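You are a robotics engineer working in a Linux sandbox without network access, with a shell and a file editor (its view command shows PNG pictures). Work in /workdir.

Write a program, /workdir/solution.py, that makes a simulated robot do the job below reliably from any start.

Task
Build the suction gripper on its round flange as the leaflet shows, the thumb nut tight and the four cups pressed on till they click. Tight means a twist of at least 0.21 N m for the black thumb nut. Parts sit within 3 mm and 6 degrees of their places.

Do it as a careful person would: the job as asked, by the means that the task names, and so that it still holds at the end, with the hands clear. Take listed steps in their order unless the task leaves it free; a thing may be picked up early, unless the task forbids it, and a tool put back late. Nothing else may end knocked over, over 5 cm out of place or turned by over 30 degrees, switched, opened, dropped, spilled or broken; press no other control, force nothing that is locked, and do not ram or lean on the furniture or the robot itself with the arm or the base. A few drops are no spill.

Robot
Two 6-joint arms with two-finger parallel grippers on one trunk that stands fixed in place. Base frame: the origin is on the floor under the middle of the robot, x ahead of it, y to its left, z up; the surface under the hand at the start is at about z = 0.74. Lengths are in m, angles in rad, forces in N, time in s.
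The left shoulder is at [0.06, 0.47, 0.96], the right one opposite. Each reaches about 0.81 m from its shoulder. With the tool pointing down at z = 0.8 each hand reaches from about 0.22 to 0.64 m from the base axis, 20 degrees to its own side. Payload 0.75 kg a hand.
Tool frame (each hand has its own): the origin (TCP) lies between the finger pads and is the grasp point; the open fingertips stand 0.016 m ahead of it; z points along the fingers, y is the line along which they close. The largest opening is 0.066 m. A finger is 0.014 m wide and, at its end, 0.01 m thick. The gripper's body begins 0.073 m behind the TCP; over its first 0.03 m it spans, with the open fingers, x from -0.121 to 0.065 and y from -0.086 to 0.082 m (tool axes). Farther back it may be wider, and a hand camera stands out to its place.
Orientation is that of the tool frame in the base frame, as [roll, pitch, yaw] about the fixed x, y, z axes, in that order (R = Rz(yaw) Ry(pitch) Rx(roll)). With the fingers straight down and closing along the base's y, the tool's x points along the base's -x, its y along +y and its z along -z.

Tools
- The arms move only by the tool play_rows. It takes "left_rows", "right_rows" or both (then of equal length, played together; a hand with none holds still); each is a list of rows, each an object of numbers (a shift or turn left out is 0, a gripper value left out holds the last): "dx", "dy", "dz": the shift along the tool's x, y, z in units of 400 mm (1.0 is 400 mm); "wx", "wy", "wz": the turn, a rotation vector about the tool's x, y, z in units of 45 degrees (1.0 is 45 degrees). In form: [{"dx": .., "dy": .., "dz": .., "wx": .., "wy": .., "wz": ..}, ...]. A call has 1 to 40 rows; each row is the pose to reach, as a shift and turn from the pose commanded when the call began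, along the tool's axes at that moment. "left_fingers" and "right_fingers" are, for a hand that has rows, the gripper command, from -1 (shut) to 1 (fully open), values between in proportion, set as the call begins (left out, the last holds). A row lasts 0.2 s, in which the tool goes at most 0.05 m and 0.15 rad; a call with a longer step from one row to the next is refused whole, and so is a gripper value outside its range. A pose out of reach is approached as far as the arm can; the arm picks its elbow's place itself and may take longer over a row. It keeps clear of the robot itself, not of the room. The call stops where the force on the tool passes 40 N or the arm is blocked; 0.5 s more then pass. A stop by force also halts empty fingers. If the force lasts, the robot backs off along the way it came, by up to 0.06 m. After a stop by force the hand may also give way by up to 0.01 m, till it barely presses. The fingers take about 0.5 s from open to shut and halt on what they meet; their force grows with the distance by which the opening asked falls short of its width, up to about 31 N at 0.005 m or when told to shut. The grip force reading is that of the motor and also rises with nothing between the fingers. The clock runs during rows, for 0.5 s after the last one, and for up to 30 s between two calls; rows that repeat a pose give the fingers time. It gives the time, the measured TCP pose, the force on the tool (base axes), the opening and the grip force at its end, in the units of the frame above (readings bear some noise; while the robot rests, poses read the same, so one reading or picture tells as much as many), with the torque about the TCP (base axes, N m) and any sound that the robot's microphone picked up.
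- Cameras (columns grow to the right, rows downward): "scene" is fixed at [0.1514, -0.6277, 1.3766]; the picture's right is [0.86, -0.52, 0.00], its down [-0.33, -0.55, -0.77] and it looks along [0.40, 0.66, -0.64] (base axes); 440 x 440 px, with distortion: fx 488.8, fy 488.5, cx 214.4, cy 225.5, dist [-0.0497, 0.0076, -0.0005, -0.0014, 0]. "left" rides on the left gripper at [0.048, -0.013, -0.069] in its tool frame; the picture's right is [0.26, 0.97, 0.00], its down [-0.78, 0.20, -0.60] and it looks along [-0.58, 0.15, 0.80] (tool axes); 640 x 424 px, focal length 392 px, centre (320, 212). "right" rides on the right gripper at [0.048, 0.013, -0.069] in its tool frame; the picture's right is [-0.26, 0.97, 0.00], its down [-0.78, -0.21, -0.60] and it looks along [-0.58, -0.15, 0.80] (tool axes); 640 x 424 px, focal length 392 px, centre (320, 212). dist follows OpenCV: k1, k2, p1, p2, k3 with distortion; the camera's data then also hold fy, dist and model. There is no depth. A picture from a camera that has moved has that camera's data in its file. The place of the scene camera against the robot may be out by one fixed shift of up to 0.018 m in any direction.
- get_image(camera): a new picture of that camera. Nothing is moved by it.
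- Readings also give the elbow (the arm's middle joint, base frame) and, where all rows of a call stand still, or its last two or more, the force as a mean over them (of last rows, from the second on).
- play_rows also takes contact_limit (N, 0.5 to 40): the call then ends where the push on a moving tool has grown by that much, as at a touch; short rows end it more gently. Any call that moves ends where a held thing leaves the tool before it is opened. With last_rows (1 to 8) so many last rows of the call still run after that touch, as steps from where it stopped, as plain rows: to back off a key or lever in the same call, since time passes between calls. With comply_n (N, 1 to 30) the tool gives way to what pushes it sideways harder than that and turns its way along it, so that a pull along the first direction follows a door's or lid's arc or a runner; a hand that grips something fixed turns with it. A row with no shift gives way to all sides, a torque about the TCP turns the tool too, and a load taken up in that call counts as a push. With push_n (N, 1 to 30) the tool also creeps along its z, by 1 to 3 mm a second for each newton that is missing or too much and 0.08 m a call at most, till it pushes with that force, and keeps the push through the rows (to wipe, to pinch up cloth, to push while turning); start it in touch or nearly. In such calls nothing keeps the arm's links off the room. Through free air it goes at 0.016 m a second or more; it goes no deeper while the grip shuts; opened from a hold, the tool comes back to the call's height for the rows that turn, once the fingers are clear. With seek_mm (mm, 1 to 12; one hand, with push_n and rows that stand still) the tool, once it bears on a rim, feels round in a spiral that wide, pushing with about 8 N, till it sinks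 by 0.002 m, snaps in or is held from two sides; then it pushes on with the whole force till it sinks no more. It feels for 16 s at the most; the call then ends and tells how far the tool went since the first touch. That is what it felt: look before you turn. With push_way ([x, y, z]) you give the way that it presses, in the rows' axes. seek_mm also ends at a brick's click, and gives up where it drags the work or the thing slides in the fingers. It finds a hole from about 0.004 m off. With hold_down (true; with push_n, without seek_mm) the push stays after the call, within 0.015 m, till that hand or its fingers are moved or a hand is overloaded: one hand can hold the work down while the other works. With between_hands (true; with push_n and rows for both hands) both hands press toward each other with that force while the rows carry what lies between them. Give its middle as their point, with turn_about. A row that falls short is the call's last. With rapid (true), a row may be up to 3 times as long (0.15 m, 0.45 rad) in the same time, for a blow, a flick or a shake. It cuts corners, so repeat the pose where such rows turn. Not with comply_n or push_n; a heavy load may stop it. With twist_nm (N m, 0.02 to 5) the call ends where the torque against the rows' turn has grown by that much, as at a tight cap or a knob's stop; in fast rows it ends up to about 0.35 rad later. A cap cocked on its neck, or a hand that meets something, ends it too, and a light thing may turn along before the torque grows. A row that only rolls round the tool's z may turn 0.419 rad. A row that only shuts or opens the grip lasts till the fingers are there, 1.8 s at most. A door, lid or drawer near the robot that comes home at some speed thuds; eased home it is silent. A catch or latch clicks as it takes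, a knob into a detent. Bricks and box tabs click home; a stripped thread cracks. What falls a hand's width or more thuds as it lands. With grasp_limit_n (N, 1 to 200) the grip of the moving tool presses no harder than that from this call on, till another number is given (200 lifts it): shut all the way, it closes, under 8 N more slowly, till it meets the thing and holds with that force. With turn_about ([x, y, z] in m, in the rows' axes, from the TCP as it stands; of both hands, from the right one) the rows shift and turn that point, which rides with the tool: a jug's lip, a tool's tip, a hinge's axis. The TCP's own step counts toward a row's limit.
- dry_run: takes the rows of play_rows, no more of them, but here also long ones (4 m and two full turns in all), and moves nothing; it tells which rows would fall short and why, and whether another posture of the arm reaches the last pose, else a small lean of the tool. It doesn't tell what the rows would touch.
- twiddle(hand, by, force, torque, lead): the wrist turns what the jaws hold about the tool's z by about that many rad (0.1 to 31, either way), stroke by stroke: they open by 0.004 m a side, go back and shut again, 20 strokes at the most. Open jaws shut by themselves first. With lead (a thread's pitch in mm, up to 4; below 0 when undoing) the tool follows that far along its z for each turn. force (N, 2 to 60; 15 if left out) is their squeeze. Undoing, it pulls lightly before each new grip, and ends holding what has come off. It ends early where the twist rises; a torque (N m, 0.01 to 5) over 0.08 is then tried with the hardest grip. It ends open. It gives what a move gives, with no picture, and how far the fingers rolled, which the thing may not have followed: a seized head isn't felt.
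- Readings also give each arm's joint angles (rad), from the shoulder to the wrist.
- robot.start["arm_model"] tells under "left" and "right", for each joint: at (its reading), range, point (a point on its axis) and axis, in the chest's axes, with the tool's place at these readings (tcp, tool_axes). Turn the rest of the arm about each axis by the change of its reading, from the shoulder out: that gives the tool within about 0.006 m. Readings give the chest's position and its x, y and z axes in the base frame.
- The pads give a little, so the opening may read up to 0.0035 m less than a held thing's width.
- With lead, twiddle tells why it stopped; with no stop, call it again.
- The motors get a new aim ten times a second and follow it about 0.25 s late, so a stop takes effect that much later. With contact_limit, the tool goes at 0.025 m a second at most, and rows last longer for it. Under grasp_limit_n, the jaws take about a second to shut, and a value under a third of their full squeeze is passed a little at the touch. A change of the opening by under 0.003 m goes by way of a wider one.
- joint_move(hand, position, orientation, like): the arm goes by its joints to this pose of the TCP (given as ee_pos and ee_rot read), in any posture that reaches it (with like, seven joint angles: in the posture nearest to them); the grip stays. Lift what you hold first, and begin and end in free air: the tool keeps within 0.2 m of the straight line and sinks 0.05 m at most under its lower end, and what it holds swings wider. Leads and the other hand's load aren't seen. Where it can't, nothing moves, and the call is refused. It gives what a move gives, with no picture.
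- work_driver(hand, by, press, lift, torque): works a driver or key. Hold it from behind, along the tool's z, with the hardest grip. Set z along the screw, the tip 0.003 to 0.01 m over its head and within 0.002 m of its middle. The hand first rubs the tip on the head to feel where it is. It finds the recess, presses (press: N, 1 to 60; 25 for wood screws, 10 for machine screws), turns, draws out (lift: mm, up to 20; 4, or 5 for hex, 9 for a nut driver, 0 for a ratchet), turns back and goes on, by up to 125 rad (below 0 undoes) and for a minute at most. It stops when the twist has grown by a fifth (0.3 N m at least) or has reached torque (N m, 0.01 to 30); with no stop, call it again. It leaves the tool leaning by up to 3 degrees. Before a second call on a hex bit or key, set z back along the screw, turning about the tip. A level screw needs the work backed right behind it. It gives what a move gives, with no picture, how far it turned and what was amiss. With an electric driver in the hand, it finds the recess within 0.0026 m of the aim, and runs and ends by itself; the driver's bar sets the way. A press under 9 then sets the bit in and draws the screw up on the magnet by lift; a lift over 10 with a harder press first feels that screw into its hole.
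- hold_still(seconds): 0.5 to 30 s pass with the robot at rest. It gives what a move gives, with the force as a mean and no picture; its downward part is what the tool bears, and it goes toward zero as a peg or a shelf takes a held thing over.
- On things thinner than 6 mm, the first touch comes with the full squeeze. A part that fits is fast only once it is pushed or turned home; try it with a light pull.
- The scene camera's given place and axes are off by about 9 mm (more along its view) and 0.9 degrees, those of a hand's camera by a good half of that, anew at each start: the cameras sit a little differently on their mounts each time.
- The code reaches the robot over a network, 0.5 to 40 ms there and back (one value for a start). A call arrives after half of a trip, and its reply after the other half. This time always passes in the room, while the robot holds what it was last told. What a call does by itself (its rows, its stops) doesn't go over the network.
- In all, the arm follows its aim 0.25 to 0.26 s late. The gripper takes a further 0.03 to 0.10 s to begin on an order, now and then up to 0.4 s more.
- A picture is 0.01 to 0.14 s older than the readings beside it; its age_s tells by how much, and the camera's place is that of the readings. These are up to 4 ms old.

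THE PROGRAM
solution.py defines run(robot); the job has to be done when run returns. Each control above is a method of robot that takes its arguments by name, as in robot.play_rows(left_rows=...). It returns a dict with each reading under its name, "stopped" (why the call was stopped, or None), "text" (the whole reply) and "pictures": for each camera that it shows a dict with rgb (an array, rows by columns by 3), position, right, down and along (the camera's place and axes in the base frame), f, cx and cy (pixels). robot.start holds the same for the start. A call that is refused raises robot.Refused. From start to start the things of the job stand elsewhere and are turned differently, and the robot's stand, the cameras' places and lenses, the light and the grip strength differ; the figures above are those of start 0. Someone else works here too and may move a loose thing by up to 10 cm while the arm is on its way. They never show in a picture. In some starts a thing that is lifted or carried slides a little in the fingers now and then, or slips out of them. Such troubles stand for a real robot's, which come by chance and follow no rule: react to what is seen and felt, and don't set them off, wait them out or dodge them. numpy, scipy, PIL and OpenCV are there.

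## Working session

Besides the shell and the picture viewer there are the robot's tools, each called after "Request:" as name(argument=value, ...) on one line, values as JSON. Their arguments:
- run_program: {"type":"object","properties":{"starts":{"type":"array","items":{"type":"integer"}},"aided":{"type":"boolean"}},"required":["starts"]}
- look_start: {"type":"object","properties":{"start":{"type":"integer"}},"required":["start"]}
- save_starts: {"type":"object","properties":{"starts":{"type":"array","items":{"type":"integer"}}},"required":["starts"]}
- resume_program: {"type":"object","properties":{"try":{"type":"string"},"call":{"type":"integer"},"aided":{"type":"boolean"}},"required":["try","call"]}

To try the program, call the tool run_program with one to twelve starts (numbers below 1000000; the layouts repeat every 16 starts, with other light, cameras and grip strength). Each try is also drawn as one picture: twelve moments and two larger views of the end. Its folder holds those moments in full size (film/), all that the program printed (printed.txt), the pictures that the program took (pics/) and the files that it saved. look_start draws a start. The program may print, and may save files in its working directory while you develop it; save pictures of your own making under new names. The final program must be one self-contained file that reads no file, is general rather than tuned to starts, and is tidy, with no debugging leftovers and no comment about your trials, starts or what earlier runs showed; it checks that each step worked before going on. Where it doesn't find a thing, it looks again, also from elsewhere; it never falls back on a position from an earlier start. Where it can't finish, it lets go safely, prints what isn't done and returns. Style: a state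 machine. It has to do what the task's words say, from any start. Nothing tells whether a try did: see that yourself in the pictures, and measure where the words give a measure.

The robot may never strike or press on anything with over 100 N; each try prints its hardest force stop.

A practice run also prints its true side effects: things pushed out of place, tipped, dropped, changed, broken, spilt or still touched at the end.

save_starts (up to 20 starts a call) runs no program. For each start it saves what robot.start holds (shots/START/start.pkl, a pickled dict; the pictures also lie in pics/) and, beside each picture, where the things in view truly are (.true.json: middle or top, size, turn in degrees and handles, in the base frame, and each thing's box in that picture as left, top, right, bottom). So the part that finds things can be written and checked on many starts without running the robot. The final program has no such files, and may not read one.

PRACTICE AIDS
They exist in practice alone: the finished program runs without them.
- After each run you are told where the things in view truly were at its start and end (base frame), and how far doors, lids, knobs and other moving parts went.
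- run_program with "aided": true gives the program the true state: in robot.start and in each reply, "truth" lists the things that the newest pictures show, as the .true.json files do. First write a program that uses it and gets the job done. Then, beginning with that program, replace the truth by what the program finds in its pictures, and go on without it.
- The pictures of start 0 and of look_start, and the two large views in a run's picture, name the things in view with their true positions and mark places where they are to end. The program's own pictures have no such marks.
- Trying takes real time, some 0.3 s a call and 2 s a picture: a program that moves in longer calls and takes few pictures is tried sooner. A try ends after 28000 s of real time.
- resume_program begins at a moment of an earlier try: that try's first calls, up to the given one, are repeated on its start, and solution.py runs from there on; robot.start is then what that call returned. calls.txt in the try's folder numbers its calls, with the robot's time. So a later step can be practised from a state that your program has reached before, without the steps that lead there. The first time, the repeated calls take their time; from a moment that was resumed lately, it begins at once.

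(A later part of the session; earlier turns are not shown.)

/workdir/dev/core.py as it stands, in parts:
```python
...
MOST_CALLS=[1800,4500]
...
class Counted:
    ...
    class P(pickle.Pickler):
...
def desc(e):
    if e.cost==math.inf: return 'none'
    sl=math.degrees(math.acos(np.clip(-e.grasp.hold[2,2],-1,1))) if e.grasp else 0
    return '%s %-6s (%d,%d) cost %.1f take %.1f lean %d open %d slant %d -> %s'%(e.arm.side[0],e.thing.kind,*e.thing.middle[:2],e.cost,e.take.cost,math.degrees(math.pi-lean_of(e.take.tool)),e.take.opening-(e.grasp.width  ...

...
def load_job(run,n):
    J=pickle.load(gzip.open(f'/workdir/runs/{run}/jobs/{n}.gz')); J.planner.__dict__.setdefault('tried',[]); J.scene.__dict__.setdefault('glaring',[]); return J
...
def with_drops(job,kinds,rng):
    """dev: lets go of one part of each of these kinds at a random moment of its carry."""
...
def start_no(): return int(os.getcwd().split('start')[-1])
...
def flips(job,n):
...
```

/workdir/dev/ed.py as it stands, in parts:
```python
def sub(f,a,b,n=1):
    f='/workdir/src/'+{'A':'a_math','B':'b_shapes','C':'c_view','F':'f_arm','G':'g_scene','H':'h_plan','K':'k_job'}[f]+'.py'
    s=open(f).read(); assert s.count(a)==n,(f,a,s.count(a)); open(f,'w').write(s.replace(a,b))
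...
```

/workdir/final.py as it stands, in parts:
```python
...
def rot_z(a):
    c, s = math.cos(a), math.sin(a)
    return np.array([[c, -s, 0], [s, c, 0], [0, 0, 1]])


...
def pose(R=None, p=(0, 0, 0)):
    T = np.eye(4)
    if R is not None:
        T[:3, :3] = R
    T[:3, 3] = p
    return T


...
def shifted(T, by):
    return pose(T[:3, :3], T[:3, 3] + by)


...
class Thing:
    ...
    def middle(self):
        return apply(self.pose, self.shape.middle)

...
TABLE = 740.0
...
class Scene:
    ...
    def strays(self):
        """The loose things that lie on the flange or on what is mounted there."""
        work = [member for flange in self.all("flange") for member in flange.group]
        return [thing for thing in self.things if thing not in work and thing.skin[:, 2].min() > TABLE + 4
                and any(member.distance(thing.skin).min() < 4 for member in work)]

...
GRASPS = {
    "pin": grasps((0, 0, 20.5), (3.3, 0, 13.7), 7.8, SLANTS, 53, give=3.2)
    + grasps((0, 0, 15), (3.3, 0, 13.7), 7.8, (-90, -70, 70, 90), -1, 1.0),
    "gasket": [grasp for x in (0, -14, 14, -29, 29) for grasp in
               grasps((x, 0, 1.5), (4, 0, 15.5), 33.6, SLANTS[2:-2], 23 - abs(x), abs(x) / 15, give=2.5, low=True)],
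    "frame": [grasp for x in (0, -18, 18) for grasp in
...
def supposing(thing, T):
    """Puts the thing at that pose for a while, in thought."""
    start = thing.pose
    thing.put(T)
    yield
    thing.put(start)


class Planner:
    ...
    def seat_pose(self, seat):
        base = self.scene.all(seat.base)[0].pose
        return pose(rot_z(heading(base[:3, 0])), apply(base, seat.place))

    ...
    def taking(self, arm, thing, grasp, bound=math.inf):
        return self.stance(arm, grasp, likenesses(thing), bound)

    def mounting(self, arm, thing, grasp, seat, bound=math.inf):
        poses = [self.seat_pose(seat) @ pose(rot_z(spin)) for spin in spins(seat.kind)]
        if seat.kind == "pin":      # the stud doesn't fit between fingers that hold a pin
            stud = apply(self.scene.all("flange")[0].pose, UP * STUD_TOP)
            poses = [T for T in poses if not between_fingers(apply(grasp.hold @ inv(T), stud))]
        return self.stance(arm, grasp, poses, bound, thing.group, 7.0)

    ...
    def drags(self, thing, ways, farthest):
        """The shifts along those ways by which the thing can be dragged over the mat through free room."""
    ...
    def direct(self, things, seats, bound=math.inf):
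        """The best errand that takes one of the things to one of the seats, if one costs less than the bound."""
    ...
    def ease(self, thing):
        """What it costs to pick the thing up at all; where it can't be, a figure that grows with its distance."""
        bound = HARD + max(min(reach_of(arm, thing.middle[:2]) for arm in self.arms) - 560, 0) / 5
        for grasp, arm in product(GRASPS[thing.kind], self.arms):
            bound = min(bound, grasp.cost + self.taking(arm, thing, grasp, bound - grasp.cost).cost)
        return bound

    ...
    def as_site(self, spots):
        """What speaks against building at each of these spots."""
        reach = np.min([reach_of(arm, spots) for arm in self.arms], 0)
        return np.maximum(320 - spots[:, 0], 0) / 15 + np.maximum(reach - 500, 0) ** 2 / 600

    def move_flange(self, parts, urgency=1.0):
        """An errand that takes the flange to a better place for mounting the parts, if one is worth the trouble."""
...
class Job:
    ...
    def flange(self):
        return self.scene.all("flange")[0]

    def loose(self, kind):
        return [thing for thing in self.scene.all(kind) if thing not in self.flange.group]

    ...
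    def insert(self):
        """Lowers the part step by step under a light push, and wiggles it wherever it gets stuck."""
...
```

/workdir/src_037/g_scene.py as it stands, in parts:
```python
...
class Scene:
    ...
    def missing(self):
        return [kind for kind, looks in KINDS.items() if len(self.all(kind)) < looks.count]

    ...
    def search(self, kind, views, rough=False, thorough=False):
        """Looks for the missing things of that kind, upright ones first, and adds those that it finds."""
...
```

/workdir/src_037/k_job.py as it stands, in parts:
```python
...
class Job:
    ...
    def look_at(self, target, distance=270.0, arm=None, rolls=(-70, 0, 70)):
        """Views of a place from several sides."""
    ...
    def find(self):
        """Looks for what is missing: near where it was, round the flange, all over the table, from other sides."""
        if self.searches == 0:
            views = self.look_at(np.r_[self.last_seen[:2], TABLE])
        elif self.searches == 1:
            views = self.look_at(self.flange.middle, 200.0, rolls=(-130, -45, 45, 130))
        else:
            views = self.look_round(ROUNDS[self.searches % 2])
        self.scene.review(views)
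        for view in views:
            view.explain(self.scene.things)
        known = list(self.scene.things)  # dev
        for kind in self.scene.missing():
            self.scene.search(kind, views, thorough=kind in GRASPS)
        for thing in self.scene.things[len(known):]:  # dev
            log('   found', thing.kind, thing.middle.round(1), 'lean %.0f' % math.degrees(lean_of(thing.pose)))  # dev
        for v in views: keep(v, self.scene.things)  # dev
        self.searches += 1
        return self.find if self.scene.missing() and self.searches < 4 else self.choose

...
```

```bash
cd /workdir; grep -c "flight stopped" runs/042_*/log.txt; grep -v "snap\|down \|step \|refit\|so far\|heave" runs/042_start1051/log.txt | cut -c1-170 | sed -n 14,260p
```

```text
runs/042_start1042/log.txt:0
runs/042_start1046/log.txt:0
runs/042_start1047/log.txt:1
runs/042_start1048/log.txt:0
runs/042_start1050/log.txt:1
runs/042_start1051/log.txt:1
   pin [446.9 -13.1 755. ] lean 0
== choose 31 t 71
  errand l flange (232,49) cost 8.8 take 0.1 lean 0 open 15 slant 0 -> [275.  10.] 0
== approach 31 t 71
  seen True [0.  0.1 0.1] sup 0.82
  seen True [ 0.2 -0.1  0.2] sup 0.83
== grasp 36 t 108
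  shut [-0.2  0.5  0.7] F [-0.8  1.7  0.4] M [-0.19  0.   -0.04] w 7.1 g 31
== drag 41 t 114
  drag [0. 0. 0.] 458.37898858615165
== lift 41 t 114
== recover 44 t 117
  slipped F [-0.5  1.2  0.1] M [-0.04 -0.02  0.  ] w 0.1 g 24
== find_base 48 t 122
  work [ 0.518 -1.392  0.156  0.005] sup 0.89
== choose 54 t 135
  errand l flange (233,46) cost 8.8 take 0.1 lean 0 open 15 slant 0 -> [275.  10.] 0
== approach 54 t 135
  seen True [ 0.1  0.4 -0. ] sup 0.78
  seen True [-0.4  0.   0.1] sup 0.77
== grasp 58 t 142
  shut [0.1 0.5 0.1] F [ 2.  -1.3 -0.6] M [ 0.2  -0.14 -0.03] w 7.2 g 31
== drag 63 t 148
  drag [0. 0. 0.] 456.4675513214242
== lift 63 t 148
  in hand [ 0.36  -0.011 -0.06   0.001  0.001  0.001] w 7.2
== aim 70 t 154
  in hand [ 0.328  0.016 -0.155 -0.001  0.006  0.002] w 7.2
== leave 120 t 200
== choose 125 t 206
  errand r pin    (276,-78) cost 0.2 take 0.1 lean 0 open 16 slant 0 -> seat
== approach 125 t 206
  seen True [0.3 0.2 0. ] sup 0.51
  seen True [ 0.2 -0.   0. ] sup 0.46
== grasp 131 t 221
  shut [0.7 1.3 0.8] F [0.1 0.1 0.5] M [-0.01  0.    0.  ] w 6.6 g 31
== lift 136 t 226
  in hand [-1.12  -0.056  0.544  0.003 -0.02   0.   ] w 6.6
== aim 139 t 229
== align 139 t 229
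  FORCED DROP pin [278. -77. 844.]
  flight stopped None F [-1.1 -2.8  0.4] M [ 0.05 -0.04 -0.04] w 0.1 g 24
== recover 142 t 233
  slipped F [-1.1 -2.8  0.4] M [ 0.05 -0.04 -0.04] w 0.1 g 24
== find 146 t 238
   found pin [258.8 -86.4 743.9] lean 90
== choose 152 t 248
  errand r pin    (446,-13) cost 2.1 take 1.4 lean 14 open 16 slant 14 -> seat
== approach 152 t 248
  seen True [-0.6  0.7 -0. ] sup 0.36
  seen True [ 0.8 -2.8  0. ] sup 0.50
  seen True [0.5 1.3 0. ] sup 0.58
== grasp 159 t 263
  shut [0.5 0.3 0.7] F [-1.1 -1.5 -0.3] M [ 0.07 -0.04 -0.01] w 6.7 g 31
== lift 164 t 269
  in hand [-0.645  0.013  0.439  0.    -0.007  0.   ] w 6.7
== aim 167 t 271
== align 167 t 271
  in hand [-0.717  0.015  0.62  -0.    -0.004 -0.   ] w 6.7
  flange True [-0.813  0.373 -0.011  0.003] sup 0.88
  in hand [-0.753  0.025  0.644 -0.    -0.005 -0.   ] w 6.7
  flange True [ 0.431 -0.488  0.002 -0.005] sup 0.87
== hover 171 t 277
== insert 178 t 284
== judge 184 t 290
  in hand [-0.652 -0.003  0.516  0.001  0.004  0.   ] w 6.7
  flange True [0.439 0.122 0.041 0.003] sup 0.84
  off [-0.  -0.1  0.4]
== release 185 t 290
  work [ 0.149 -0.146  0.072 -0.002] sup 0.79
    height [-0.054  0.044  0.357  0.002 -0.001 -0.   ] sup 0.47
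  CHECK [('pin', np.float64(0.4))]
== choose 195 t 306
  errand r pin    (258,-86) cost 26.8 take 3.2 lean 19 open 16 slant 70 -> [ 485. -170.] 90
== approach 195 t 306
  seen True [-0.2  0.   0. ] sup 0.42
  seen True [-2.   0.7  0. ] sup 0.36
  seen True [1.3 0.5 0. ] sup 0.43
== grasp 201 t 328
  shut [0.1 0.5 0.5] F [-1.2 -0.7 -0.1] M [-0.02  0.02 -0.02] w 6.3 g 32
== lift 206 t 334
  in hand [ 0.357 -0.071  0.988  0.001  0.015  0.002] w 6.3
== aim 209 t 337
  in hand [ 0.515 -0.007  0.315 -0.     0.013 -0.   ] w 6.3
== leave 218 t 354
== find 223 t 358
   found pin [ 483.6 -168.8  743.8] lean 90
== choose 229 t 370
  errand r pin    (483,-168) cost 22.5 take 0.3 lean 0 open 16 slant 90 -> [ 495. -240.] 90
== approach 229 t 370
  seen True [-0.2 -0.2 -0. ] sup 0.44
  seen True [-0.2  1.3 -0.1] sup 0.38
== grasp 233 t 391
  shut [-0.2 -0.5 -0.2] F [3.9 2.3 0.3] M [-0.06  0.13 -0.01] w 6.9 g 31
== lift 238 t 397
  in hand [-0.052 -0.068  0.244  0.     0.065  0.006] w 6.9
== aim 241 t 399
  in hand [-0.326 -0.061  1.09   0.     0.034  0.003] w 6.9
== leave 249 t 410
== find 254 t 415
   found pin [ 494.3 -242.3  743.8] lean 90
== choose 260 t 430
  errand r pin    (494,-242) cost 22.3 take 0.2 lean 0 open 16 slant 90 -> [ 495. -240.] 90
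== approach 260 t 430
  seen True [ 0.4  0.4 -0. ] sup 0.53
  seen True [ 0.3 -0.  -0. ] sup 0.49
== grasp 265 t 455
  shut [-1.4  0.  -0.7] F [-2.  -0.2  0.4] M [ 0.05 -0.08  0.03] w 6.6 g 31
== lift 270 t 461
  in hand [ 0.215 -0.075  0.367  0.     0.014  0.003] w 6.6
== aim 273 t 464
  in hand [ 0.214 -0.064  0.324  0.     0.01   0.002] w 6.6
== leave 281 t 471
== find 286 t 476
   found pin [ 494.1 -239.8  743.8] lean 90
== choose 292 t 488
  errand r pin    (494,-239) cost 22.3 take 0.2 lean 0 open 16 slant 90 -> [ 495. -240.] 90
== approach 292 t 488
  seen True [-0.3  0.6  0. ] sup 0.56
  seen True [-0.  -0.1 -0. ] sup 0.53
== grasp 297 t 514
  shut [0.4 0.2 0.5] F [-1.1 -0.9  0.4] M [ 0.03 -0.04 -0.02] w 6.5 g 31
== lift 302 t 519
  in hand [-0.71  -0.071  1.354 -0.    -0.012  0.004] w 6.5
== aim 305 t 522
  in hand [-0.721 -0.067  1.27  -0.    -0.023  0.003] w 6.5
== leave 313 t 529
== find 318 t 534
   found pin [ 495.9 -239.7  743.9] lean 90
== choose 324 t 546
  errand r pin    (495,-239) cost 22.3 take 0.2 lean 0 open 16 slant 90 -> [ 495. -240.] 90
== approach 324 t 546
  seen True [ 0.4  0.4 -0. ] sup 0.50
  seen True [-1.5  0.1 -0. ] sup 0.55
  seen True [ 0.   0.1 -0. ] sup 0.57
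== grasp 331 t 571
  shut [0.3 0.3 0.1] F [0.7 0.8 0.5] M [-0.01  0.05  0.  ] w 6.5 g 32
== lift 337 t 578
  in hand [-0.798 -0.062  0.608 -0.     0.004 -0.   ] w 6.5
== aim 340 t 580
  in hand [-0.801 -0.056  0.565 -0.     0.002 -0.   ] w 6.5
== leave 348 t 587
== find 353 t 592
   found pin [ 494.1 -241.4  743.9] lean 90
== choose 359 t 604
  errand r pin    (494,-241) cost 22.3 take 0.2 lean 0 open 16 slant 90 -> [ 495. -240.] 90
== approach 359 t 604
  seen True [ 0.3  0.3 -0. ] sup 0.59
  seen True [ 0.3  0.2 -0. ] sup 0.57
== grasp 364 t 627
  shut [-0.3  0.5 -0.8] F [ 0.3 -0.5  0.4] M [ 0.01 -0.01  0.  ] w 6.8 g 31
== lift 369 t 633
  in hand [-0.6   -0.057 -0.105  0.     0.005  0.001] w 6.8
== aim 372 t 635
  in hand [-0.596 -0.048 -0.24   0.     0.     0.   ] w 6.8
== leave 380 t 642
== find 385 t 648
   found pin [ 496.  -239.8  743.9] lean 90
== choose 391 t 660
  errand r pin    (495,-239) cost 22.3 take 0.2 lean 0 open 16 slant 90 -> [ 495. -240.] 90
== approach 391 t 660
  seen True [ 0.4  0.2 -0. ] sup 0.55
  seen True [-0.1 -0.1 -0. ] sup 0.52
== grasp 396 t 685
  shut [0.9 0.7 0.9] F [1.  0.1 0.7] M [-0.06  0.02  0.02] w 6.5 g 31
== lift 401 t 691
  in hand [-1.3   -0.076  1.792  0.     0.003  0.003] w 6.5
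== aim 404 t 693
  in hand [-1.279 -0.076  1.714  0.     0.006  0.002] w 6.5
== leave 412 t 700
== find 417 t 705
   found pin [ 495.8 -240.2  743.8] lean 90
== choose 423 t 717
  errand r pin    (495,-240) cost 22.3 take 0.2 lean 0 open 16 slant 90 -> [ 495. -240.] 90
== approach 423 t 717
  seen True [-0.5  0.4 -0. ] sup 0.60
  seen True [-0.  -0.1 -0. ] sup 0.57
== grasp 428 t 742
  shut [ 1.  -0.1 -0. ] F [ 0.  -0.6 -0.3] M [0.03 0.03 0.02] w 6.7 g 32
== lift 433 t 748
  in hand [-0.654 -0.072  0.761  0.     0.007  0.001] w 6.7
== aim 436 t 750
  in hand [-0.644 -0.046  0.585  0.    -0.     0.001] w 6.7
== leave 444 t 758
== find 449 t 763
   found pin [ 496.3 -239.   743.9] lean 90
== choose 455 t 775
  errand r pin    (496,-238) cost 22.3 take 0.2 lean 0 open 16 slant 90 -> [ 495. -240.] 90
== approach 455 t 775
  seen True [-0.   0.4 -0. ] sup 0.55
  seen True [-0.3 -0.  -0. ] sup 0.52
== grasp 460 t 800
  shut [ 0.3  0.2 -0.1] F [1.7 0.2 0.2] M [-0.04  0.04 -0.02] w 6.9 g 31
== lift 465 t 806
  in hand [-0.659 -0.066  1.025  0.     0.01   0.002] w 6.9
== aim 468 t 809
  in hand [-0.655 -0.06   0.986  0.     0.004  0.002] w 6.9
== leave 476 t 816
== find 481 t 821
   found pin [ 495.9 -239.7  743.8] lean 90
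== choose 487 t 833
  errand r pin    (495,-239) cost 22.3 take 0.2 lean 0 open 16 slant 90 -> [ 495. -240.] 90
== approach 487 t 833
  seen True [-0.2  0.3 -0. ] sup 0.59
  seen True [ 0.3  0.2 -0. ] sup 0.55
== grasp 492 t 857
  shut [1.8 0.9 0.2] F [2.3 1.6 1. ] M [-0.05  0.15  0.01] w 6.5 g 31
== lift 497 t 862
  in hand [-2.048 -0.068  0.863  0.     0.001  0.   ] w 6.5
== aim 500 t 865
  in hand [-2.029 -0.059  0.796 -0.    -0.003  0.001] w 6.5
== leave 508 t 872
== find 513 t 877
   found pin [ 495.9 -240.5  743.8] lean 90
== choose 519 t 889
  errand r pin    (495,-240) cost 22.3 take 0.2 lean 0 open 16 slant 90 -> [ 495. -240.] 90
== approach 519 t 889
  seen True [-0.2  0.5 -0.1] sup 0.56
  seen True [-0.5  0.  -0. ] sup 0.53
== grasp 524 t 913
  shut [-0.9 -0.8 -0.7] F [ 0.8  0.9 -0.5] M [-0.09  0.08  0.01] w 6.7 g 32
== lift 529 t 919
  in hand [ 1.06  -0.045 -0.374 -0.    -0.017  0.   ] w 6.7
== aim 532 t 922
  in hand [ 1.008 -0.068  0.056 -0.    -0.003  0.002] w 6.7
== leave 540 t 929
== find 545 t 934
   found pin [ 495.9 -239.8  743.9] lean 90
== choose 551 t 946
  errand r pin    (495,-239) cost 22.3 take 0.2 lean 0 open 16 slant 90 -> [ 495. -240.] 90
== approach 551 t 946
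  seen True [-0.   0.5 -0.1] sup 0.56
  seen True [ 0.1  0.1 -0.1] sup 0.54
== grasp 556 t 970
  shut [-0.6  0.8 -1. ] F [ 1.8  1.9 -0.3] M [-0.06  0.12 -0.02] w 6.6 g 31
== lift 562 t 977
  in hand [-0.831 -0.075 -0.889 -0.    -0.029  0.   ] w 6.6
== aim 565 t 979
  in hand [-0.813 -0.069 -0.906 -0.    -0.026  0.001] w 6.6
== leave 573 t 987
== find 578 t 992
   found pin [ 494.2 -239.9  743.9] lean 90
== choose 584 t 1004
== finish 584 t 1004
```

```bash
cd /workdir; sed -n 330,508p src/h_plan.py
```

```text
        There is one for each choice of the rotations that it may be given.
        """
        takes = [(self.taking(arm, thing, grasp), grasp) for grasp in GRASPS[thing.kind]]
        takes = [(take.cost + grasp.cost + self.heft(arm, thing, take), take, grasp) for take, grasp in takes]
        takes.sort(key=lambda entry: entry[0])
        costs = costs.copy()
        for _ in range(6):
            spot = spots[costs.argmin()]
            for rotations in choices:
                best = Errand()
                for cost, take, grasp in takes:
                    cost += costs.min()
                    if cost < best.cost:
                        leave = self.leaving(arm, thing, grasp, spot, rotations, best.cost - cost)
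                        errand = Errand(cost + leave.cost, arm, thing, grasp, take, None, spot, rotations, leave.thing)
                        best = cheapest([best, errand])
                yield best
            costs[norm(spots - spot, axis=1) < 35] = math.inf

    def heft(self, arm, thing, take):
        """What speaks against lifting the thing from that stance."""
        if thing.kind != "flange" or take.tool is None:
            return 0.0
        if any(rider.kind == "frame" for rider in thing.riders) or self.scene.strays():
            return math.inf
        shift = self.drag_in(arm, thing, take.tool)
        beyond = leverage(arm, shifted(take.tool, shift)) - LIFTS_WITHIN
        return norm(shift) / 25 + max(beyond, 0) ** 2 / 40 if beyond < 25 else math.inf

    def ease(self, thing):
        """What it costs to pick the thing up at all; where it can't be, a figure that grows with its distance."""
        bound = HARD + max(min(reach_of(arm, thing.middle[:2]) for arm in self.arms) - 560, 0) / 5
        for grasp, arm in product(GRASPS[thing.kind], self.arms):
            bound = min(bound, grasp.cost + self.taking(arm, thing, grasp, bound - grasp.cost).cost)
        return bound

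    def relay(self, thing, goals, onward):
        """The best errand that puts the thing down in the open, in reach of the arm that serves the goals.

        Its cost includes what onward() tells with the thing there.
        """
        spots, costs = self.open_spots(thing)
        near = {arm: reach_of(arm, np.array(goals)).min() for arm in self.arms}
        costs += np.min([stretch(arm, spots) for arm in self.arms if near[arm] <= max(min(near.values()), 550)], 0)
        errands = [errand for arm in self.arms for errand in
                   self.to_spots(thing, arm, spots, costs + stretch(arm, spots), ways_to_leave(thing)) if errand.arm]
        for errand in errands:
            if errand.attitudes is ASLANT:
                errand.left = pose(None, np.r_[errand.spot, TABLE])
        best, upside_down = Errand(), lean_of(thing.pose) > deg(120)
        for errand in sorted(errands, key=lambda errand: errand.cost + 6 * lean_of(errand.left))[:16]:
            if errand.cost < best.cost:
                lean = lean_of(errand.left)
                with supposing(thing, errand.left):
                    cost = errand.cost + (2.7 * lean ** 2 if upside_down and lean > 1 else onward())
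                best = cheapest([best, replace(errand, cost=cost)])
        return best

    def bring(self, thing, seats):
        """The best errand that stands the thing where it can be mounted from."""
        return self.relay(thing, [self.seat_pose(seat)[:2, 3] for seat in seats],
                          lambda: self.direct([thing], seats, HARD).cost)

    def make_room(self, thing):
        """The best errand that takes another part out of the way of the hand that is to fetch this one."""
        best, flange, now = Errand(), self.scene.all("flange")[0], self.ease(thing)
        for other in self.scene.things:
            loose = other.kind in GRASPS and other is not thing and other not in flange.riders
            if loose and norm(other.middle - thing.middle) < 170 + other.shape.radius:
                with supposing(other, shifted(other.pose, -1000 * UP)):
                    helps = self.ease(thing) < now - 4
                if helps:
                    best = cheapest([best, self.relay(other, [flange.middle[:2]], lambda: self.ease(thing))])
        return best

    def as_site(self, spots):
        """What speaks against building at each of these spots."""
        reach = np.min([reach_of(arm, spots) for arm in self.arms], 0)
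        return np.maximum(320 - spots[:, 0], 0) / 15 + np.maximum(reach - 500, 0) ** 2 / 600

    def move_flange(self, parts, urgency=1.0):
        """An errand that takes the flange to a better place for mounting the parts, if one is worth the trouble."""
        flange = self.scene.all("flange")[0]
        spots, room = self.free_spots(flange, flange.middle[:2])
        room += max(member.shape.radius for member in flange.group) - flange.shape.radius
        reaches = {arm: reach_of(arm, spots) for arm in self.arms}
        costs = self.as_site(spots) + np.maximum(45 - room, 0) ** 2 / 300 + norm(spots - spots[-1], axis=1) / 200
        for part in parts:
            fetcher = min(self.arms, key=lambda arm: reach_of(arm, part.middle[:2]))
            costs += np.clip((reaches[fetcher] - 530) / 60, 0, 1) * urgency * max((part.shape.radius / 25) ** 2, 0.8)
        worth = np.where(((costs < costs[-1] - 2) | flange.tipped) & (room > 8), costs, math.inf)
        return cheapest(errand for arm in self.arms for errand in
                        self.to_spots(flange, arm, spots, worth + np.maximum(reaches[arm] - 560, 0) ** 2 / 900))

    def drag_flange(self, thing, seats):
        """The best errand that drags the flange to where it lets the thing be picked up or mounted."""
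        best, flange = Errand(), self.scene.all("flange")[0]
        holds = BY_THE_NUT if any(rider.kind == "nut" for rider in flange.riders) else GRASPS["flange"]
        takes = [(self.taking(arm, flange, grasp), arm, grasp) for arm, grasp in product(self.arms, holds)]
        take, arm, grasp = min(takes, key=lambda entry: entry[0].cost + entry[2].cost)
        free = take.tool is not None and not self.scene.strays()
        shifts = self.drags(flange, [R[:, 0] for R in UPRIGHT[::2]] if free else [], 100)
        shifts = shifts[np.isin(np.rint(norm(shifts, axis=1)), (30, 60, 100))]
        costs = take.cost + self.as_site((flange.middle + shifts)[:, :2]) + norm(shifts, axis=1) / 100
        onward = self.relief(thing, seats)
        for cost, shift in sorted(zip(costs, shifts), key=lambda pair: pair[0]):
            T = shifted(take.tool, shift)
            cost += strain(arm, T) + self.crowding(T, take.opening, flange.group)
            if cost < best.cost:
                cost += onward(shifted(flange.pose, shift))
                best = cheapest([best, Errand(cost, arm, flange, grasp, take, shift=shift)])
        return best

    def fetch_flange(self, thing, seats):
        """The errand that takes the flange to the arm which can pick the thing up, if that helps."""
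        errand = self.move_flange([thing], HARD)
        return replace(errand, cost=errand.cost + self.relief(thing, seats)(errand.left)) if errand.arm else errand

    def relief(self, thing, seats):
        """A function of the flange's pose: what is then left of the trouble with the thing; infinite if most is."""
        stuck = self.ease(thing) > EASY

        def trouble():
            return self.ease(thing) if stuck else self.direct([thing], seats, HARD).cost

        def onward(T):
            with supposing(self.scene.all("flange")[0], T):
                return cost if (cost := trouble()) < enough else math.inf

        enough = min(trouble(), HARD) - 4
        return onward

    def shove(self, thing):
        """The best errand that pushes the thing with the shut fingers to where it is easier to pick up."""
        best, lies, perched = Errand(), thing.pose[:3, :3], thing in self.scene.strays()
        if self.ease(thing) < EASY:
            return best
        if thing.kind not in ("pin", "cup"):
            lies = turn_onto(lies[:, 2], UP * math.copysign(1, lies[2, 2])) @ lies
        skin, heights = thing.skin + 3 * perched * UP, (3, 10, 17) if perched else (0, 10, 17, 27)
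        for asides in ((0,), (-5, 5, -10, 10)):
            for way in (R[:, 0] for R in UPRIGHT):
                end = (thing.middle + way * (SHOVE - 6))[:2]
                room = self.scene.room(np.vstack([skin + way * k * SHOVE for k in (0.5, 0.75, 1)]), thing.group)
                cost = max(20 - room, 0) / 3 + max(-way[0], 0) * max((420 if perched else 300) - end[0], 0) / 10
                if room <= (2 if asides == (0,) else 0) or cost > best.cost:
                    continue
                errand = self.behind(thing, way, heights, asides, best.cost - cost)
                if errand.arm:
                    with supposing(thing, resting(thing.kind, lies, end, self.scene.level(end))):
                        cost += errand.cost + (EASY if perched else self.ease(thing))
                    best = cheapest([best, replace(errand, cost=cost)])
            if best.arm:
                break
        return best

    def behind(self, thing, way, heights, asides, bound):
        """The best shove of the thing along that way, if one costs less than the bound."""
        best, fingers = Errand(bound), np.vstack(both_fingers(FINGER_POINTS, 0))
        bottom, top = thing.skin[:, 2].min(), thing.skin[:, 2].max()
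        heights = [height for height in heights if bottom + height < top - 0.5]
        for arm, lean, roll, height, aside in product(self.arms, (0, 15, 30, 38, 45), ALL_ROUND[::3], heights, asides):
            R = arm.facing(thing.middle, deg(lean), roll)[:3, :3]
            start = pose(R, np.r_[thing.middle[:2], bottom + height] + aside * np.cross(UP, way) - R @ TIP)
            start, cost = self.over_floor(start, 0)[0], height / 10
            if cost + strain(arm, start) > best.cost or thing.distance(apply(start, fingers) + UP).min() > 0:
                continue
            while thing.distance(apply(start, fingers)).min() < 6:
                start = shifted(start, -2 * way)
            for T in (shifted(start, way * k * SHOVE) for k in (0, 0.5, 1)):
                if cost < best.cost:
                    cost += (strain(arm, T) + self.crowding(T, 0, thing.group) + self.over_floor(T, 0)[1] ** 2) / 3
            if cost < best.cost:
                cost += self.crowding(backed(start, STANDOFF + 25), WIDEST) / 3
            best = cheapest([best, Errand(cost, arm, thing, None, Stance(cost, start), shift=way * SHOVE)])
        return best if best.arm else Errand()

    # ways
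```

```bash
cd /workdir/dev; export OMP_NUM_THREADS=1 OPENBLAS_NUM_THREADS=1; ls ../runs/042_start1051/jobs; cat > w3.py <<'E'
from core import *
import core,sys,time
J=load_job('042_start1051',int(sys.argv[1]))
seat=next(s for s in J.seats if not s.fast); P=J.planner
pin=J.loose('pin')[0]
print('seat',P.seat_pose(seat)[:3,3],'pin',pin.middle,pin.pose[:3,2],'flange',J.flange.middle)
print(desc(P.direct([pin],[seat])))
for g in GRASPS['pin']:
    if g.exact and -g.hold[2,2]<.85:
        print('slant %.0f'%math.degrees(math.acos(-g.hold[2,2])),g.hold[0,2].round(2),[(a.side[0],round(P.taking(a,pin,g).cost,1),round(P.mounting(a,pin,g,seat).cost,1)) for a in P.arms])
t=time.time()
for d,turn in product([(0,0,0),(60,0,0),(0,60,0),(0,-60,0),(60,-80,0)],(0,45,90,135,180,270)):
    with supposing(J.flange,shifted(J.flange.pose,d)@pose(rot_z(deg(turn)))):
        print(d,turn,[(a.side[0],round(min(P.mounting(a,pin,g,seat).cost for g in GRASPS['pin'] if g.exact and -g.hold[2,2]<.8),1)) for a in P.arms])
print(time.time()-t)
E
python3 -u w3.py 6
```

```text
0.gz
1.gz
10.gz
11.gz
12.gz
13.gz
14.gz
15.gz
2.gz
3.gz
4.gz
5.gz
6.gz
7.gz
8.gz
9.gz
seat [246.232   8.292 767.93 ] pin [ 494.317 -242.315  743.821] [-0.018 -1.    -0.   ] flange [273.236   8.426 776.917]
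none
slant 52 -0.79 [('l', inf, inf), ('r', inf, inf)]
slant 45 -0.71 [('l', inf, inf), ('r', inf, inf)]
slant 38 -0.61 [('l', inf, inf), ('r', inf, inf)]
slant 38 0.61 [('l', inf, np.float64(8.3)), ('r', inf, np.float64(8.3))]
slant 45 0.71 [('l', inf, inf), ('r', np.float64(5.4), inf)]
slant 52 0.79 [('l', inf, inf), ('r', np.float64(3.6), inf)]
(0, 0, 0) 0 [('l', np.float64(8.3)), ('r', np.float64(8.3))]
(0, 0, 0) 45 [('l', inf), ('r', np.float64(3.6))]
(0, 0, 0) 90 [('l', np.float64(8.0)), ('r', np.float64(2.9))]
(0, 0, 0) 135 [('l', np.float64(3.7)), ('r', np.float64(2.9))]
(0, 0, 0) 180 [('l', np.float64(3.2)), ('r', np.float64(3.7))]
(0, 0, 0) 270 [('l', np.float64(2.9)), ('r', np.float64(9.4))]
(60, 0, 0) 0 [('l', np.float64(4.2)), ('r', np.float64(4.0))]
(60, 0, 0) 45 [('l', np.float64(3.9)), ('r', np.float64(3.7))]
(60, 0, 0) 90 [('l', np.float64(3.8)), ('r', np.float64(2.9))]
(60, 0, 0) 135 [('l', np.float64(4.4)), ('r', np.float64(2.9))]
(60, 0, 0) 180 [('l', np.float64(3.9)), ('r', np.float64(3.8))]
(60, 0, 0) 270 [('l', np.float64(2.9)), ('r', np.float64(3.8))]
(0, 60, 0) 0 [('l', np.float64(8.3)), ('r', np.float64(8.4))]
(0, 60, 0) 45 [('l', np.float64(9.3)), ('r', np.float64(3.8))]
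(0, 60, 0) 90 [('l', np.float64(4.5)), ('r', np.float64(3.0))]
(0, 60, 0) 135 [('l', np.float64(3.6)), ('r', np.float64(3.0))]
(0, 60, 0) 180 [('l', np.float64(3.0)), ('r', np.float64(4.0))]
(0, 60, 0) 270 [('l', np.float64(2.9)), ('r', inf)]
(0, -60, 0) 0 [('l', np.float64(8.3)), ('r', np.float64(8.3))]
(0, -60, 0) 45 [('l', inf), ('r', np.float64(3.6))]
(0, -60, 0) 90 [('l', inf), ('r', np.float64(2.9))]
(0, -60, 0) 135 [('l', np.float64(5.0)), ('r', np.float64(2.9))]
(0, -60, 0) 180 [('l', np.float64(4.2)), ('r', np.float64(3.0))]
(0, -60, 0) 270 [('l', np.float64(2.9)), ('r', np.float64(5.3))]
(60, -80, 0) 0 [('l', np.float64(4.0)), ('r', np.float64(4.0))]
(60, -80, 0) 45 [('l', np.float64(8.2)), ('r', np.float64(3.6))]
(60, -80, 0) 90 [('l', np.float64(7.5)), ('r', np.float64(2.9))]
(60, -80, 0) 135 [('l', np.float64(8.5)), ('r', np.float64(2.9))]
(60, -80, 0) 180 [('l', np.float64(3.8)), ('r', np.float64(3.2))]
(60, -80, 0) 270 [('l', np.float64(3.0)), ('r', np.float64(3.6))]
15.134076833724976
```

```bash
cd /workdir/dev; export OMP_NUM_THREADS=1 OPENBLAS_NUM_THREADS=1; grep "so far" ../runs/042_start1051/log.txt | sed -n 1,18p | cut -c1-220; cat > w4.py <<'E'
from core import *
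import core,sys,time
J=load_job('042_start1051',int(sys.argv[1]))
seat=next(s for s in J.seats if not s.fast); P=J.planner
pin=J.loose('pin')[0]; fl=J.flange
for t in J.scene.things: print(t.kind,t.middle.round())
print('strays',J.scene.strays(),'ease',P.ease(pin))
takes=[(P.taking(a,fl,g).cost+g.cost,a.side) for a,g in product(P.arms,GRASPS['flange'])]; print(min(takes))
sh=P.drags(fl,[R[:,0] for R in UPRIGHT[::2]],100); sh=sh[np.isin(np.rint(norm(sh,axis=1)),(30,60,100))]
for s in sh:
    with supposing(fl,shifted(fl.pose,s)): print(s.round(),P.as_site(fl.middle[None,:2]),desc(P.direct([pin],[seat],HARD)) if P.direct([pin],[seat],HARD).arm else None)
for turn in (30,60,90,-30,-60,-90,180):
    with supposing(fl,fl.pose@pose(rot_z(deg(turn)))): e=P.direct([pin],[seat],HARD); print(turn,desc(e) if e.arm else None)
print(desc(P.move_flange([pin],HARD)))
E
python3 -u w4.py 6
```

```text
    so far none | other r pin    (258,-86) cost 25.8 take 3.2 lean 19 open 16 slant 70 -> [ 485. -170.] 90
    so far r pin    (258,-86) cost 26.8 take 3.2 lean 19 open 16 slant 70 -> [ 485. -170.] 90 | other none
    so far r pin    (258,-86) cost 26.8 take 3.2 lean 19 open 16 slant 70 -> [ 485. -170.] 90 | other none
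    so far r pin    (258,-86) cost 26.8 take 3.2 lean 19 open 16 slant 70 -> [ 485. -170.] 90 | other none
    so far r pin    (258,-86) cost 26.8 take 3.2 lean 19 open 16 slant 70 -> [ 485. -170.] 90 | other none
    so far none | other r pin    (483,-168) cost 21.5 take 0.3 lean 0 open 16 slant 90 -> [ 495. -240.] 90
    so far r pin    (483,-168) cost 22.5 take 0.3 lean 0 open 16 slant 90 -> [ 495. -240.] 90 | other none
    so far r pin    (483,-168) cost 22.5 take 0.3 lean 0 open 16 slant 90 -> [ 495. -240.] 90 | other none
    so far r pin    (483,-168) cost 22.5 take 0.3 lean 0 open 16 slant 90 -> [ 495. -240.] 90 | other r flange (272,8) cost 15.1 take 0.3 lean 0 open 16 slant 0 -> [ 525. -280.] 0
    so far r pin    (483,-168) cost 22.5 take 0.3 lean 0 open 16 slant 90 -> [ 495. -240.] 90 | other l flange (272,8) cost 13.8 take 0.2 lean 0 open 16 slant 0 -> drag [50. 87.  0.]
    so far none | other r pin    (494,-242) cost 21.3 take 0.2 lean 0 open 16 slant 90 -> [ 495. -240.] 90
    so far r pin    (494,-242) cost 22.3 take 0.2 lean 0 open 16 slant 90 -> [ 495. -240.] 90 | other none
    so far r pin    (494,-242) cost 22.3 take 0.2 lean 0 open 16 slant 90 -> [ 495. -240.] 90 | other none
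    so far r pin    (494,-242) cost 22.3 take 0.2 lean 0 open 16 slant 90 -> [ 495. -240.] 90 | other none
    so far r pin    (494,-242) cost 22.3 take 0.2 lean 0 open 16 slant 90 -> [ 495. -240.] 90 | other l flange (273,8) cost 13.4 take 0.2 lean 0 open 16 slant 0 -> drag [50. 87.  0.]
    so far none | other r pin    (494,-239) cost 21.3 take 0.2 lean 0 open 16 slant 90 -> [ 495. -240.] 90
    so far r pin    (494,-239) cost 22.3 take 0.2 lean 0 open 16 slant 90 -> [ 495. -240.] 90 | other none
    so far r pin    (494,-239) cost 22.3 take 0.2 lean 0 open 16 slant 90 -> [ 495. -240.] 90 | other none
board [ 379. -225.  749.]
frame [402. 174. 758.]
gasket [263. 209. 752.]
cup [370. -80. 754.]
cup [ 257. -238.  754.]
cup [403.  60. 754.]
cup [374.   1. 754.]
rest [231. 185. 747.]
nut [ 551. -107.  747.]
washer [ 444. -367.  742.]
flange [273.   8. 777.]
pin [300.   9. 783.]
pin [ 494. -242.  744.]
strays [] ease 1.1559738957294992
(np.float64(0.22228430488498885), 'left')
[30.  0.  0.] [1.905] r pin    (494,-242) cost 12.2 take 5.4 lean 45 open 16 slant 45 -> seat
[26. 15.  0.] [1.458] r pin    (494,-242) cost 12.2 take 5.4 lean 45 open 16 slant 45 -> seat
[15. 26.  0.] [2.118] r pin    (494,-242) cost 15.8 take 5.4 lean 45 open 16 slant 45 -> seat
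[30. 52.  0.] [1.118] r pin    (494,-242) cost 15.8 take 5.4 lean 45 open 16 slant 45 -> seat
[50. 87.  0.] [0.] r pin    (494,-242) cost 12.2 take 3.6 lean 37 open 16 slant 52 -> seat
[ 0. 30.  0.] [3.118] None
[ 0. 60.  0.] [3.118] None
[  0. 100.   0.] [3.118] None
[-15.  26.   0.] [4.118] None
[-26.  15.   0.] [4.85] None
[-26. -15.   0.] [4.85] None
[-15. -26.   0.] [4.118] None
[ -0. -30.   0.] [3.118] None
[ -0. -60.   0.] [3.118] None
[  -0. -100.    0.] [3.118] None
[ 15. -26.   0.] [2.194] r pin    (494,-242) cost 12.2 take 5.4 lean 45 open 16 slant 45 -> seat
[ 30. -52.   0.] [1.118] r pin    (494,-242) cost 12.1 take 5.4 lean 45 open 16 slant 45 -> seat
[ 26. -15.   0.] [2.158] r pin    (494,-242) cost 12.2 take 5.4 lean 45 open 16 slant 45 -> seat
30 r pin    (494,-242) cost 11.7 take 5.4 lean 45 open 16 slant 45 -> seat
60 r pin    (494,-242) cost 11.7 take 5.4 lean 45 open 16 slant 45 -> seat
90 r pin    (494,-242) cost 11.7 take 5.4 lean 45 open 16 slant 45 -> seat
-30 None
-60 None
-90 None
180 r pin    (494,-242) cost 11.7 take 5.4 lean 45 open 16 slant 45 -> seat
none
```

```bash
cd /workdir/dev; export OMP_NUM_THREADS=1 OPENBLAS_NUM_THREADS=1; grep -n "last_seen" ../src/*.py; grep -n "def search" -A32 ../src/g_scene.py; grep -n "def review" -A22 ../src/g_scene.py
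```

```text
../src/k_job.py:38:        self.last_seen = None       # where a missing thing was
../src/k_job.py:192:        self.last_seen, self.searches = thing.middle, 0
../src/k_job.py:226:            views = self.look_at(np.r_[self.last_seen[:2], TABLE])
466:    def search(self, kind, views, rough=False, thorough=False):
467-        """Looks for the missing things of that kind, upright ones first, and adds those that it finds."""
468-        looks = KINDS[kind]
469-        while len(self.all(kind)) < looks.count:
470-            before = len(self.things)
471-            spots = self.spots(kind, views, looks.count - len(self.all(kind)) + (0 if rough else 5))
472-            found = []
473-            for xy in spots:
474-                found.append(self.try_at(kind, xy, views, (0,), 2.0 if rough else 0.7))
475-                self.admit(found[-1:], 0.2 if rough else looks.clear)
476-                if len(self.all(kind)) == looks.count:
477-                    return
478-            if len(self.things) > before:
479-                continue
480-            for xy in spots[:3] if looks.tips and not rough else ():
481-                thing, score = self.try_at(kind, xy, views, looks.tips)
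482-                found.append((thing, score - looks.doubt))
483-                if found[-1][1] > looks.clear:
484-                    break
485-            plain = any(score >= (looks.clear if thing.tipped else SURE) for thing, score in found if thing)
486-            if thorough and not plain:
487-                found += self.try_harder(kind, views)
488-            if not self.admit(found, SURE):
489-                return
490-
491-    def try_harder(self, kind, views):
492-        """Tries a part in any attitude, and on the flange, where it is half hidden or off the table."""
493-        flange, looks, found = self.all("flange")[0], KINDS[kind], []
494-        unlike = [member for member in flange.group if KINDS[member.kind].colour != looks.colour]
495-        for perch in PERCHES:
496-            spots = self.spots(kind, views, 3, perch, unlike)
497-            near = [xy for xy in spots if norm(xy - flange.middle[:2]) < 110]
498-            if looks.colour == "metal":
353:    def review(self, views):
354-        """Follows up the things that the views show to have moved, and forgets those that are gone."""
355-        riders = [rider for thing in self.things for rider in thing.riders]
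356-        for thing in [thing for thing in self.things if thing not in riders]:
357-            if sum(shown(thing, view, self.things)[0] for view in views) < FEW:
358-                continue
359-            if thing.kind == "flange":
360-                self.regain(thing, views)
361-            elif support(thing, views, self.things)[0] < STILL_THERE and not self.track(thing, views):
362-                log('   gone', thing.kind)  # dev
363-                self.things.remove(thing)
364-
365-    def fit_frame(self, views):
366-        """The mounted frame has some play on the pins."""
367-        for frame in self.all("flange")[0].riders:
368-            if frame.kind == "frame":
369-                fit(frame, views, self.things, STANDING, (3, 2, 2))
370-
371-    def height_over(self, thing, views, most):
372-        """How far the thing is above where it is thought to be; infinite if it isn't seen there at all."""
373-        start = thing.pose
374-        refit(thing, views, self.things, UP * np.arange(2.0, most)[:, None], SEATED, 0.05)
375-        height, seen = thing.pose[2, 3] - start[2, 3], support(thing, views, self.things)[0] > IN_SEAT
```

```bash
cd /workdir/dev; export OMP_NUM_THREADS=1 OPENBLAS_NUM_THREADS=1; cat > _e.py <<'E'
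from ed import *
sub('K','''        self.last_seen = None       # where a missing thing was
''','''        self.lost = None            # the thing that was last missed, as it then stood
''')
sub('K','self.last_seen, self.searches = thing.middle, 0','self.lost, self.searches = thing, 0')
sub('K','self.look_at(np.r_[self.last_seen[:2], TABLE])','self.look_at(np.r_[self.lost.middle[:2], TABLE])')
sub('K','''        known = list(self.scene.things)  # dev
        for kind in self.scene.missing():
            self.scene.search(kind, views, thorough=kind in GRASPS)
        for thing in self.scene.things[len(known):]:  # dev
''','''        known = len(self.scene.things)
        for kind in self.scene.missing():
            self.scene.search(kind, views, thorough=kind in GRASPS)
        for thing in self.scene.things[known:]:
            if self.lost and self.lost.kind == thing.kind:
                self.moves[thing] = self.moves[self.lost]
''')
E
python3 _e.py; grep -n "known" -A6 ../src/k_job.py | head -30; grep -n "^class Thing" -B2 -A14 ../src/*.py; grep -n "def admit" -A16 ../src/g_scene.py; python3 build.py; cat wrap_drop.py
```

```text
234:        known = len(self.scene.things)
235-        for kind in self.scene.missing():
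236-            self.scene.search(kind, views, thorough=kind in GRASPS)
237:        for thing in self.scene.things[known:]:
238-            if self.lost and self.lost.kind == thing.kind:
239-                self.moves[thing] = self.moves[self.lost]
240-            log('   found', thing.kind, thing.middle.round(1), 'lean %.0f' % math.degrees(lean_of(thing.pose)))  # dev
241-        for v in views: keep(v, self.scene.things)  # dev
242-        self.searches += 1
243-        return self.find if self.scene.missing() and self.searches < 4 else self.choose
../src/b_shapes.py-170-
../src/b_shapes.py-171-@dataclass(eq=False)
../src/b_shapes.py:172:class Thing:
../src/b_shapes.py-173-    kind: str
../src/b_shapes.py-174-    pose: np.ndarray
../src/b_shapes.py-175-    tipped: bool = False
../src/b_shapes.py-176-    riders: list = field(default_factory=list)      # the parts mounted on it
../src/b_shapes.py-177-
../src/b_shapes.py-178-    @property
../src/b_shapes.py-179-    def shape(self):
../src/b_shapes.py-180-        return SHAPES[self.kind]
../src/b_shapes.py-181-
../src/b_shapes.py-182-    @property
../src/b_shapes.py-183-    def middle(self):
../src/b_shapes.py-184-        return apply(self.pose, self.shape.middle)
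../src/b_shapes.py-185-
../src/b_shapes.py-186-    @property
512:    def admit(self, found, needed):
513-        """Adds the best of the things found, if its support is enough. Returns whether it was."""
514-        thing, score = max(found, key=lambda pair: pair[1], default=(None, 0.0))
515-        if score >= needed:
516-            self.things.append(thing)
517-        return score >= needed
unused: []
undefined: set()
2619 lines
import sys,os; sys.path.insert(0,'/workdir/dev')
import core, numpy as np
@core.guarded
def run(robot):
    n=core.start_no(); rng=np.random.default_rng(n); J=core.Job(robot); core.MOST_CALLS[:]=1500,3300
    over,flight=[(['pin','cup'],['washer']),(['washer','gasket'],['pin','cup']),(['pin','nut'],['frame']),(['cup','frame'],['pin','nut','flange'])][n//2%4]
    if n>1000: core.with_drops(J,flight,rng); core.drops_over(J,over,rng)
    J.run()
```

```bash
cd /workdir; cat > solution.py <<'E'
import sys,os; sys.path.insert(0,'/workdir/dev')
import core, numpy as np
@core.guarded
def run(robot):
    n=core.start_no(); rng=np.random.default_rng(n); J=core.Job(robot); core.MOST_CALLS[:]=1200,1300
    choose=core.Job.choose
    def stop(self): return self.finish if all(s.fast for s in self.seats[:2]) else choose(self)
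    stop.__name__='choose'
    if n<1054: core.with_drops(J,['pin'],rng); core.Job.choose=stop
    else: core.with_drops(J,['nut','cup'],rng); core.flips(J,1 if n==1055 else 0)
    J.run()
E
sed -i 's/; core.flips(J,1 if n==1055 else 0)//' solution.py
```

```text
(no output)
```

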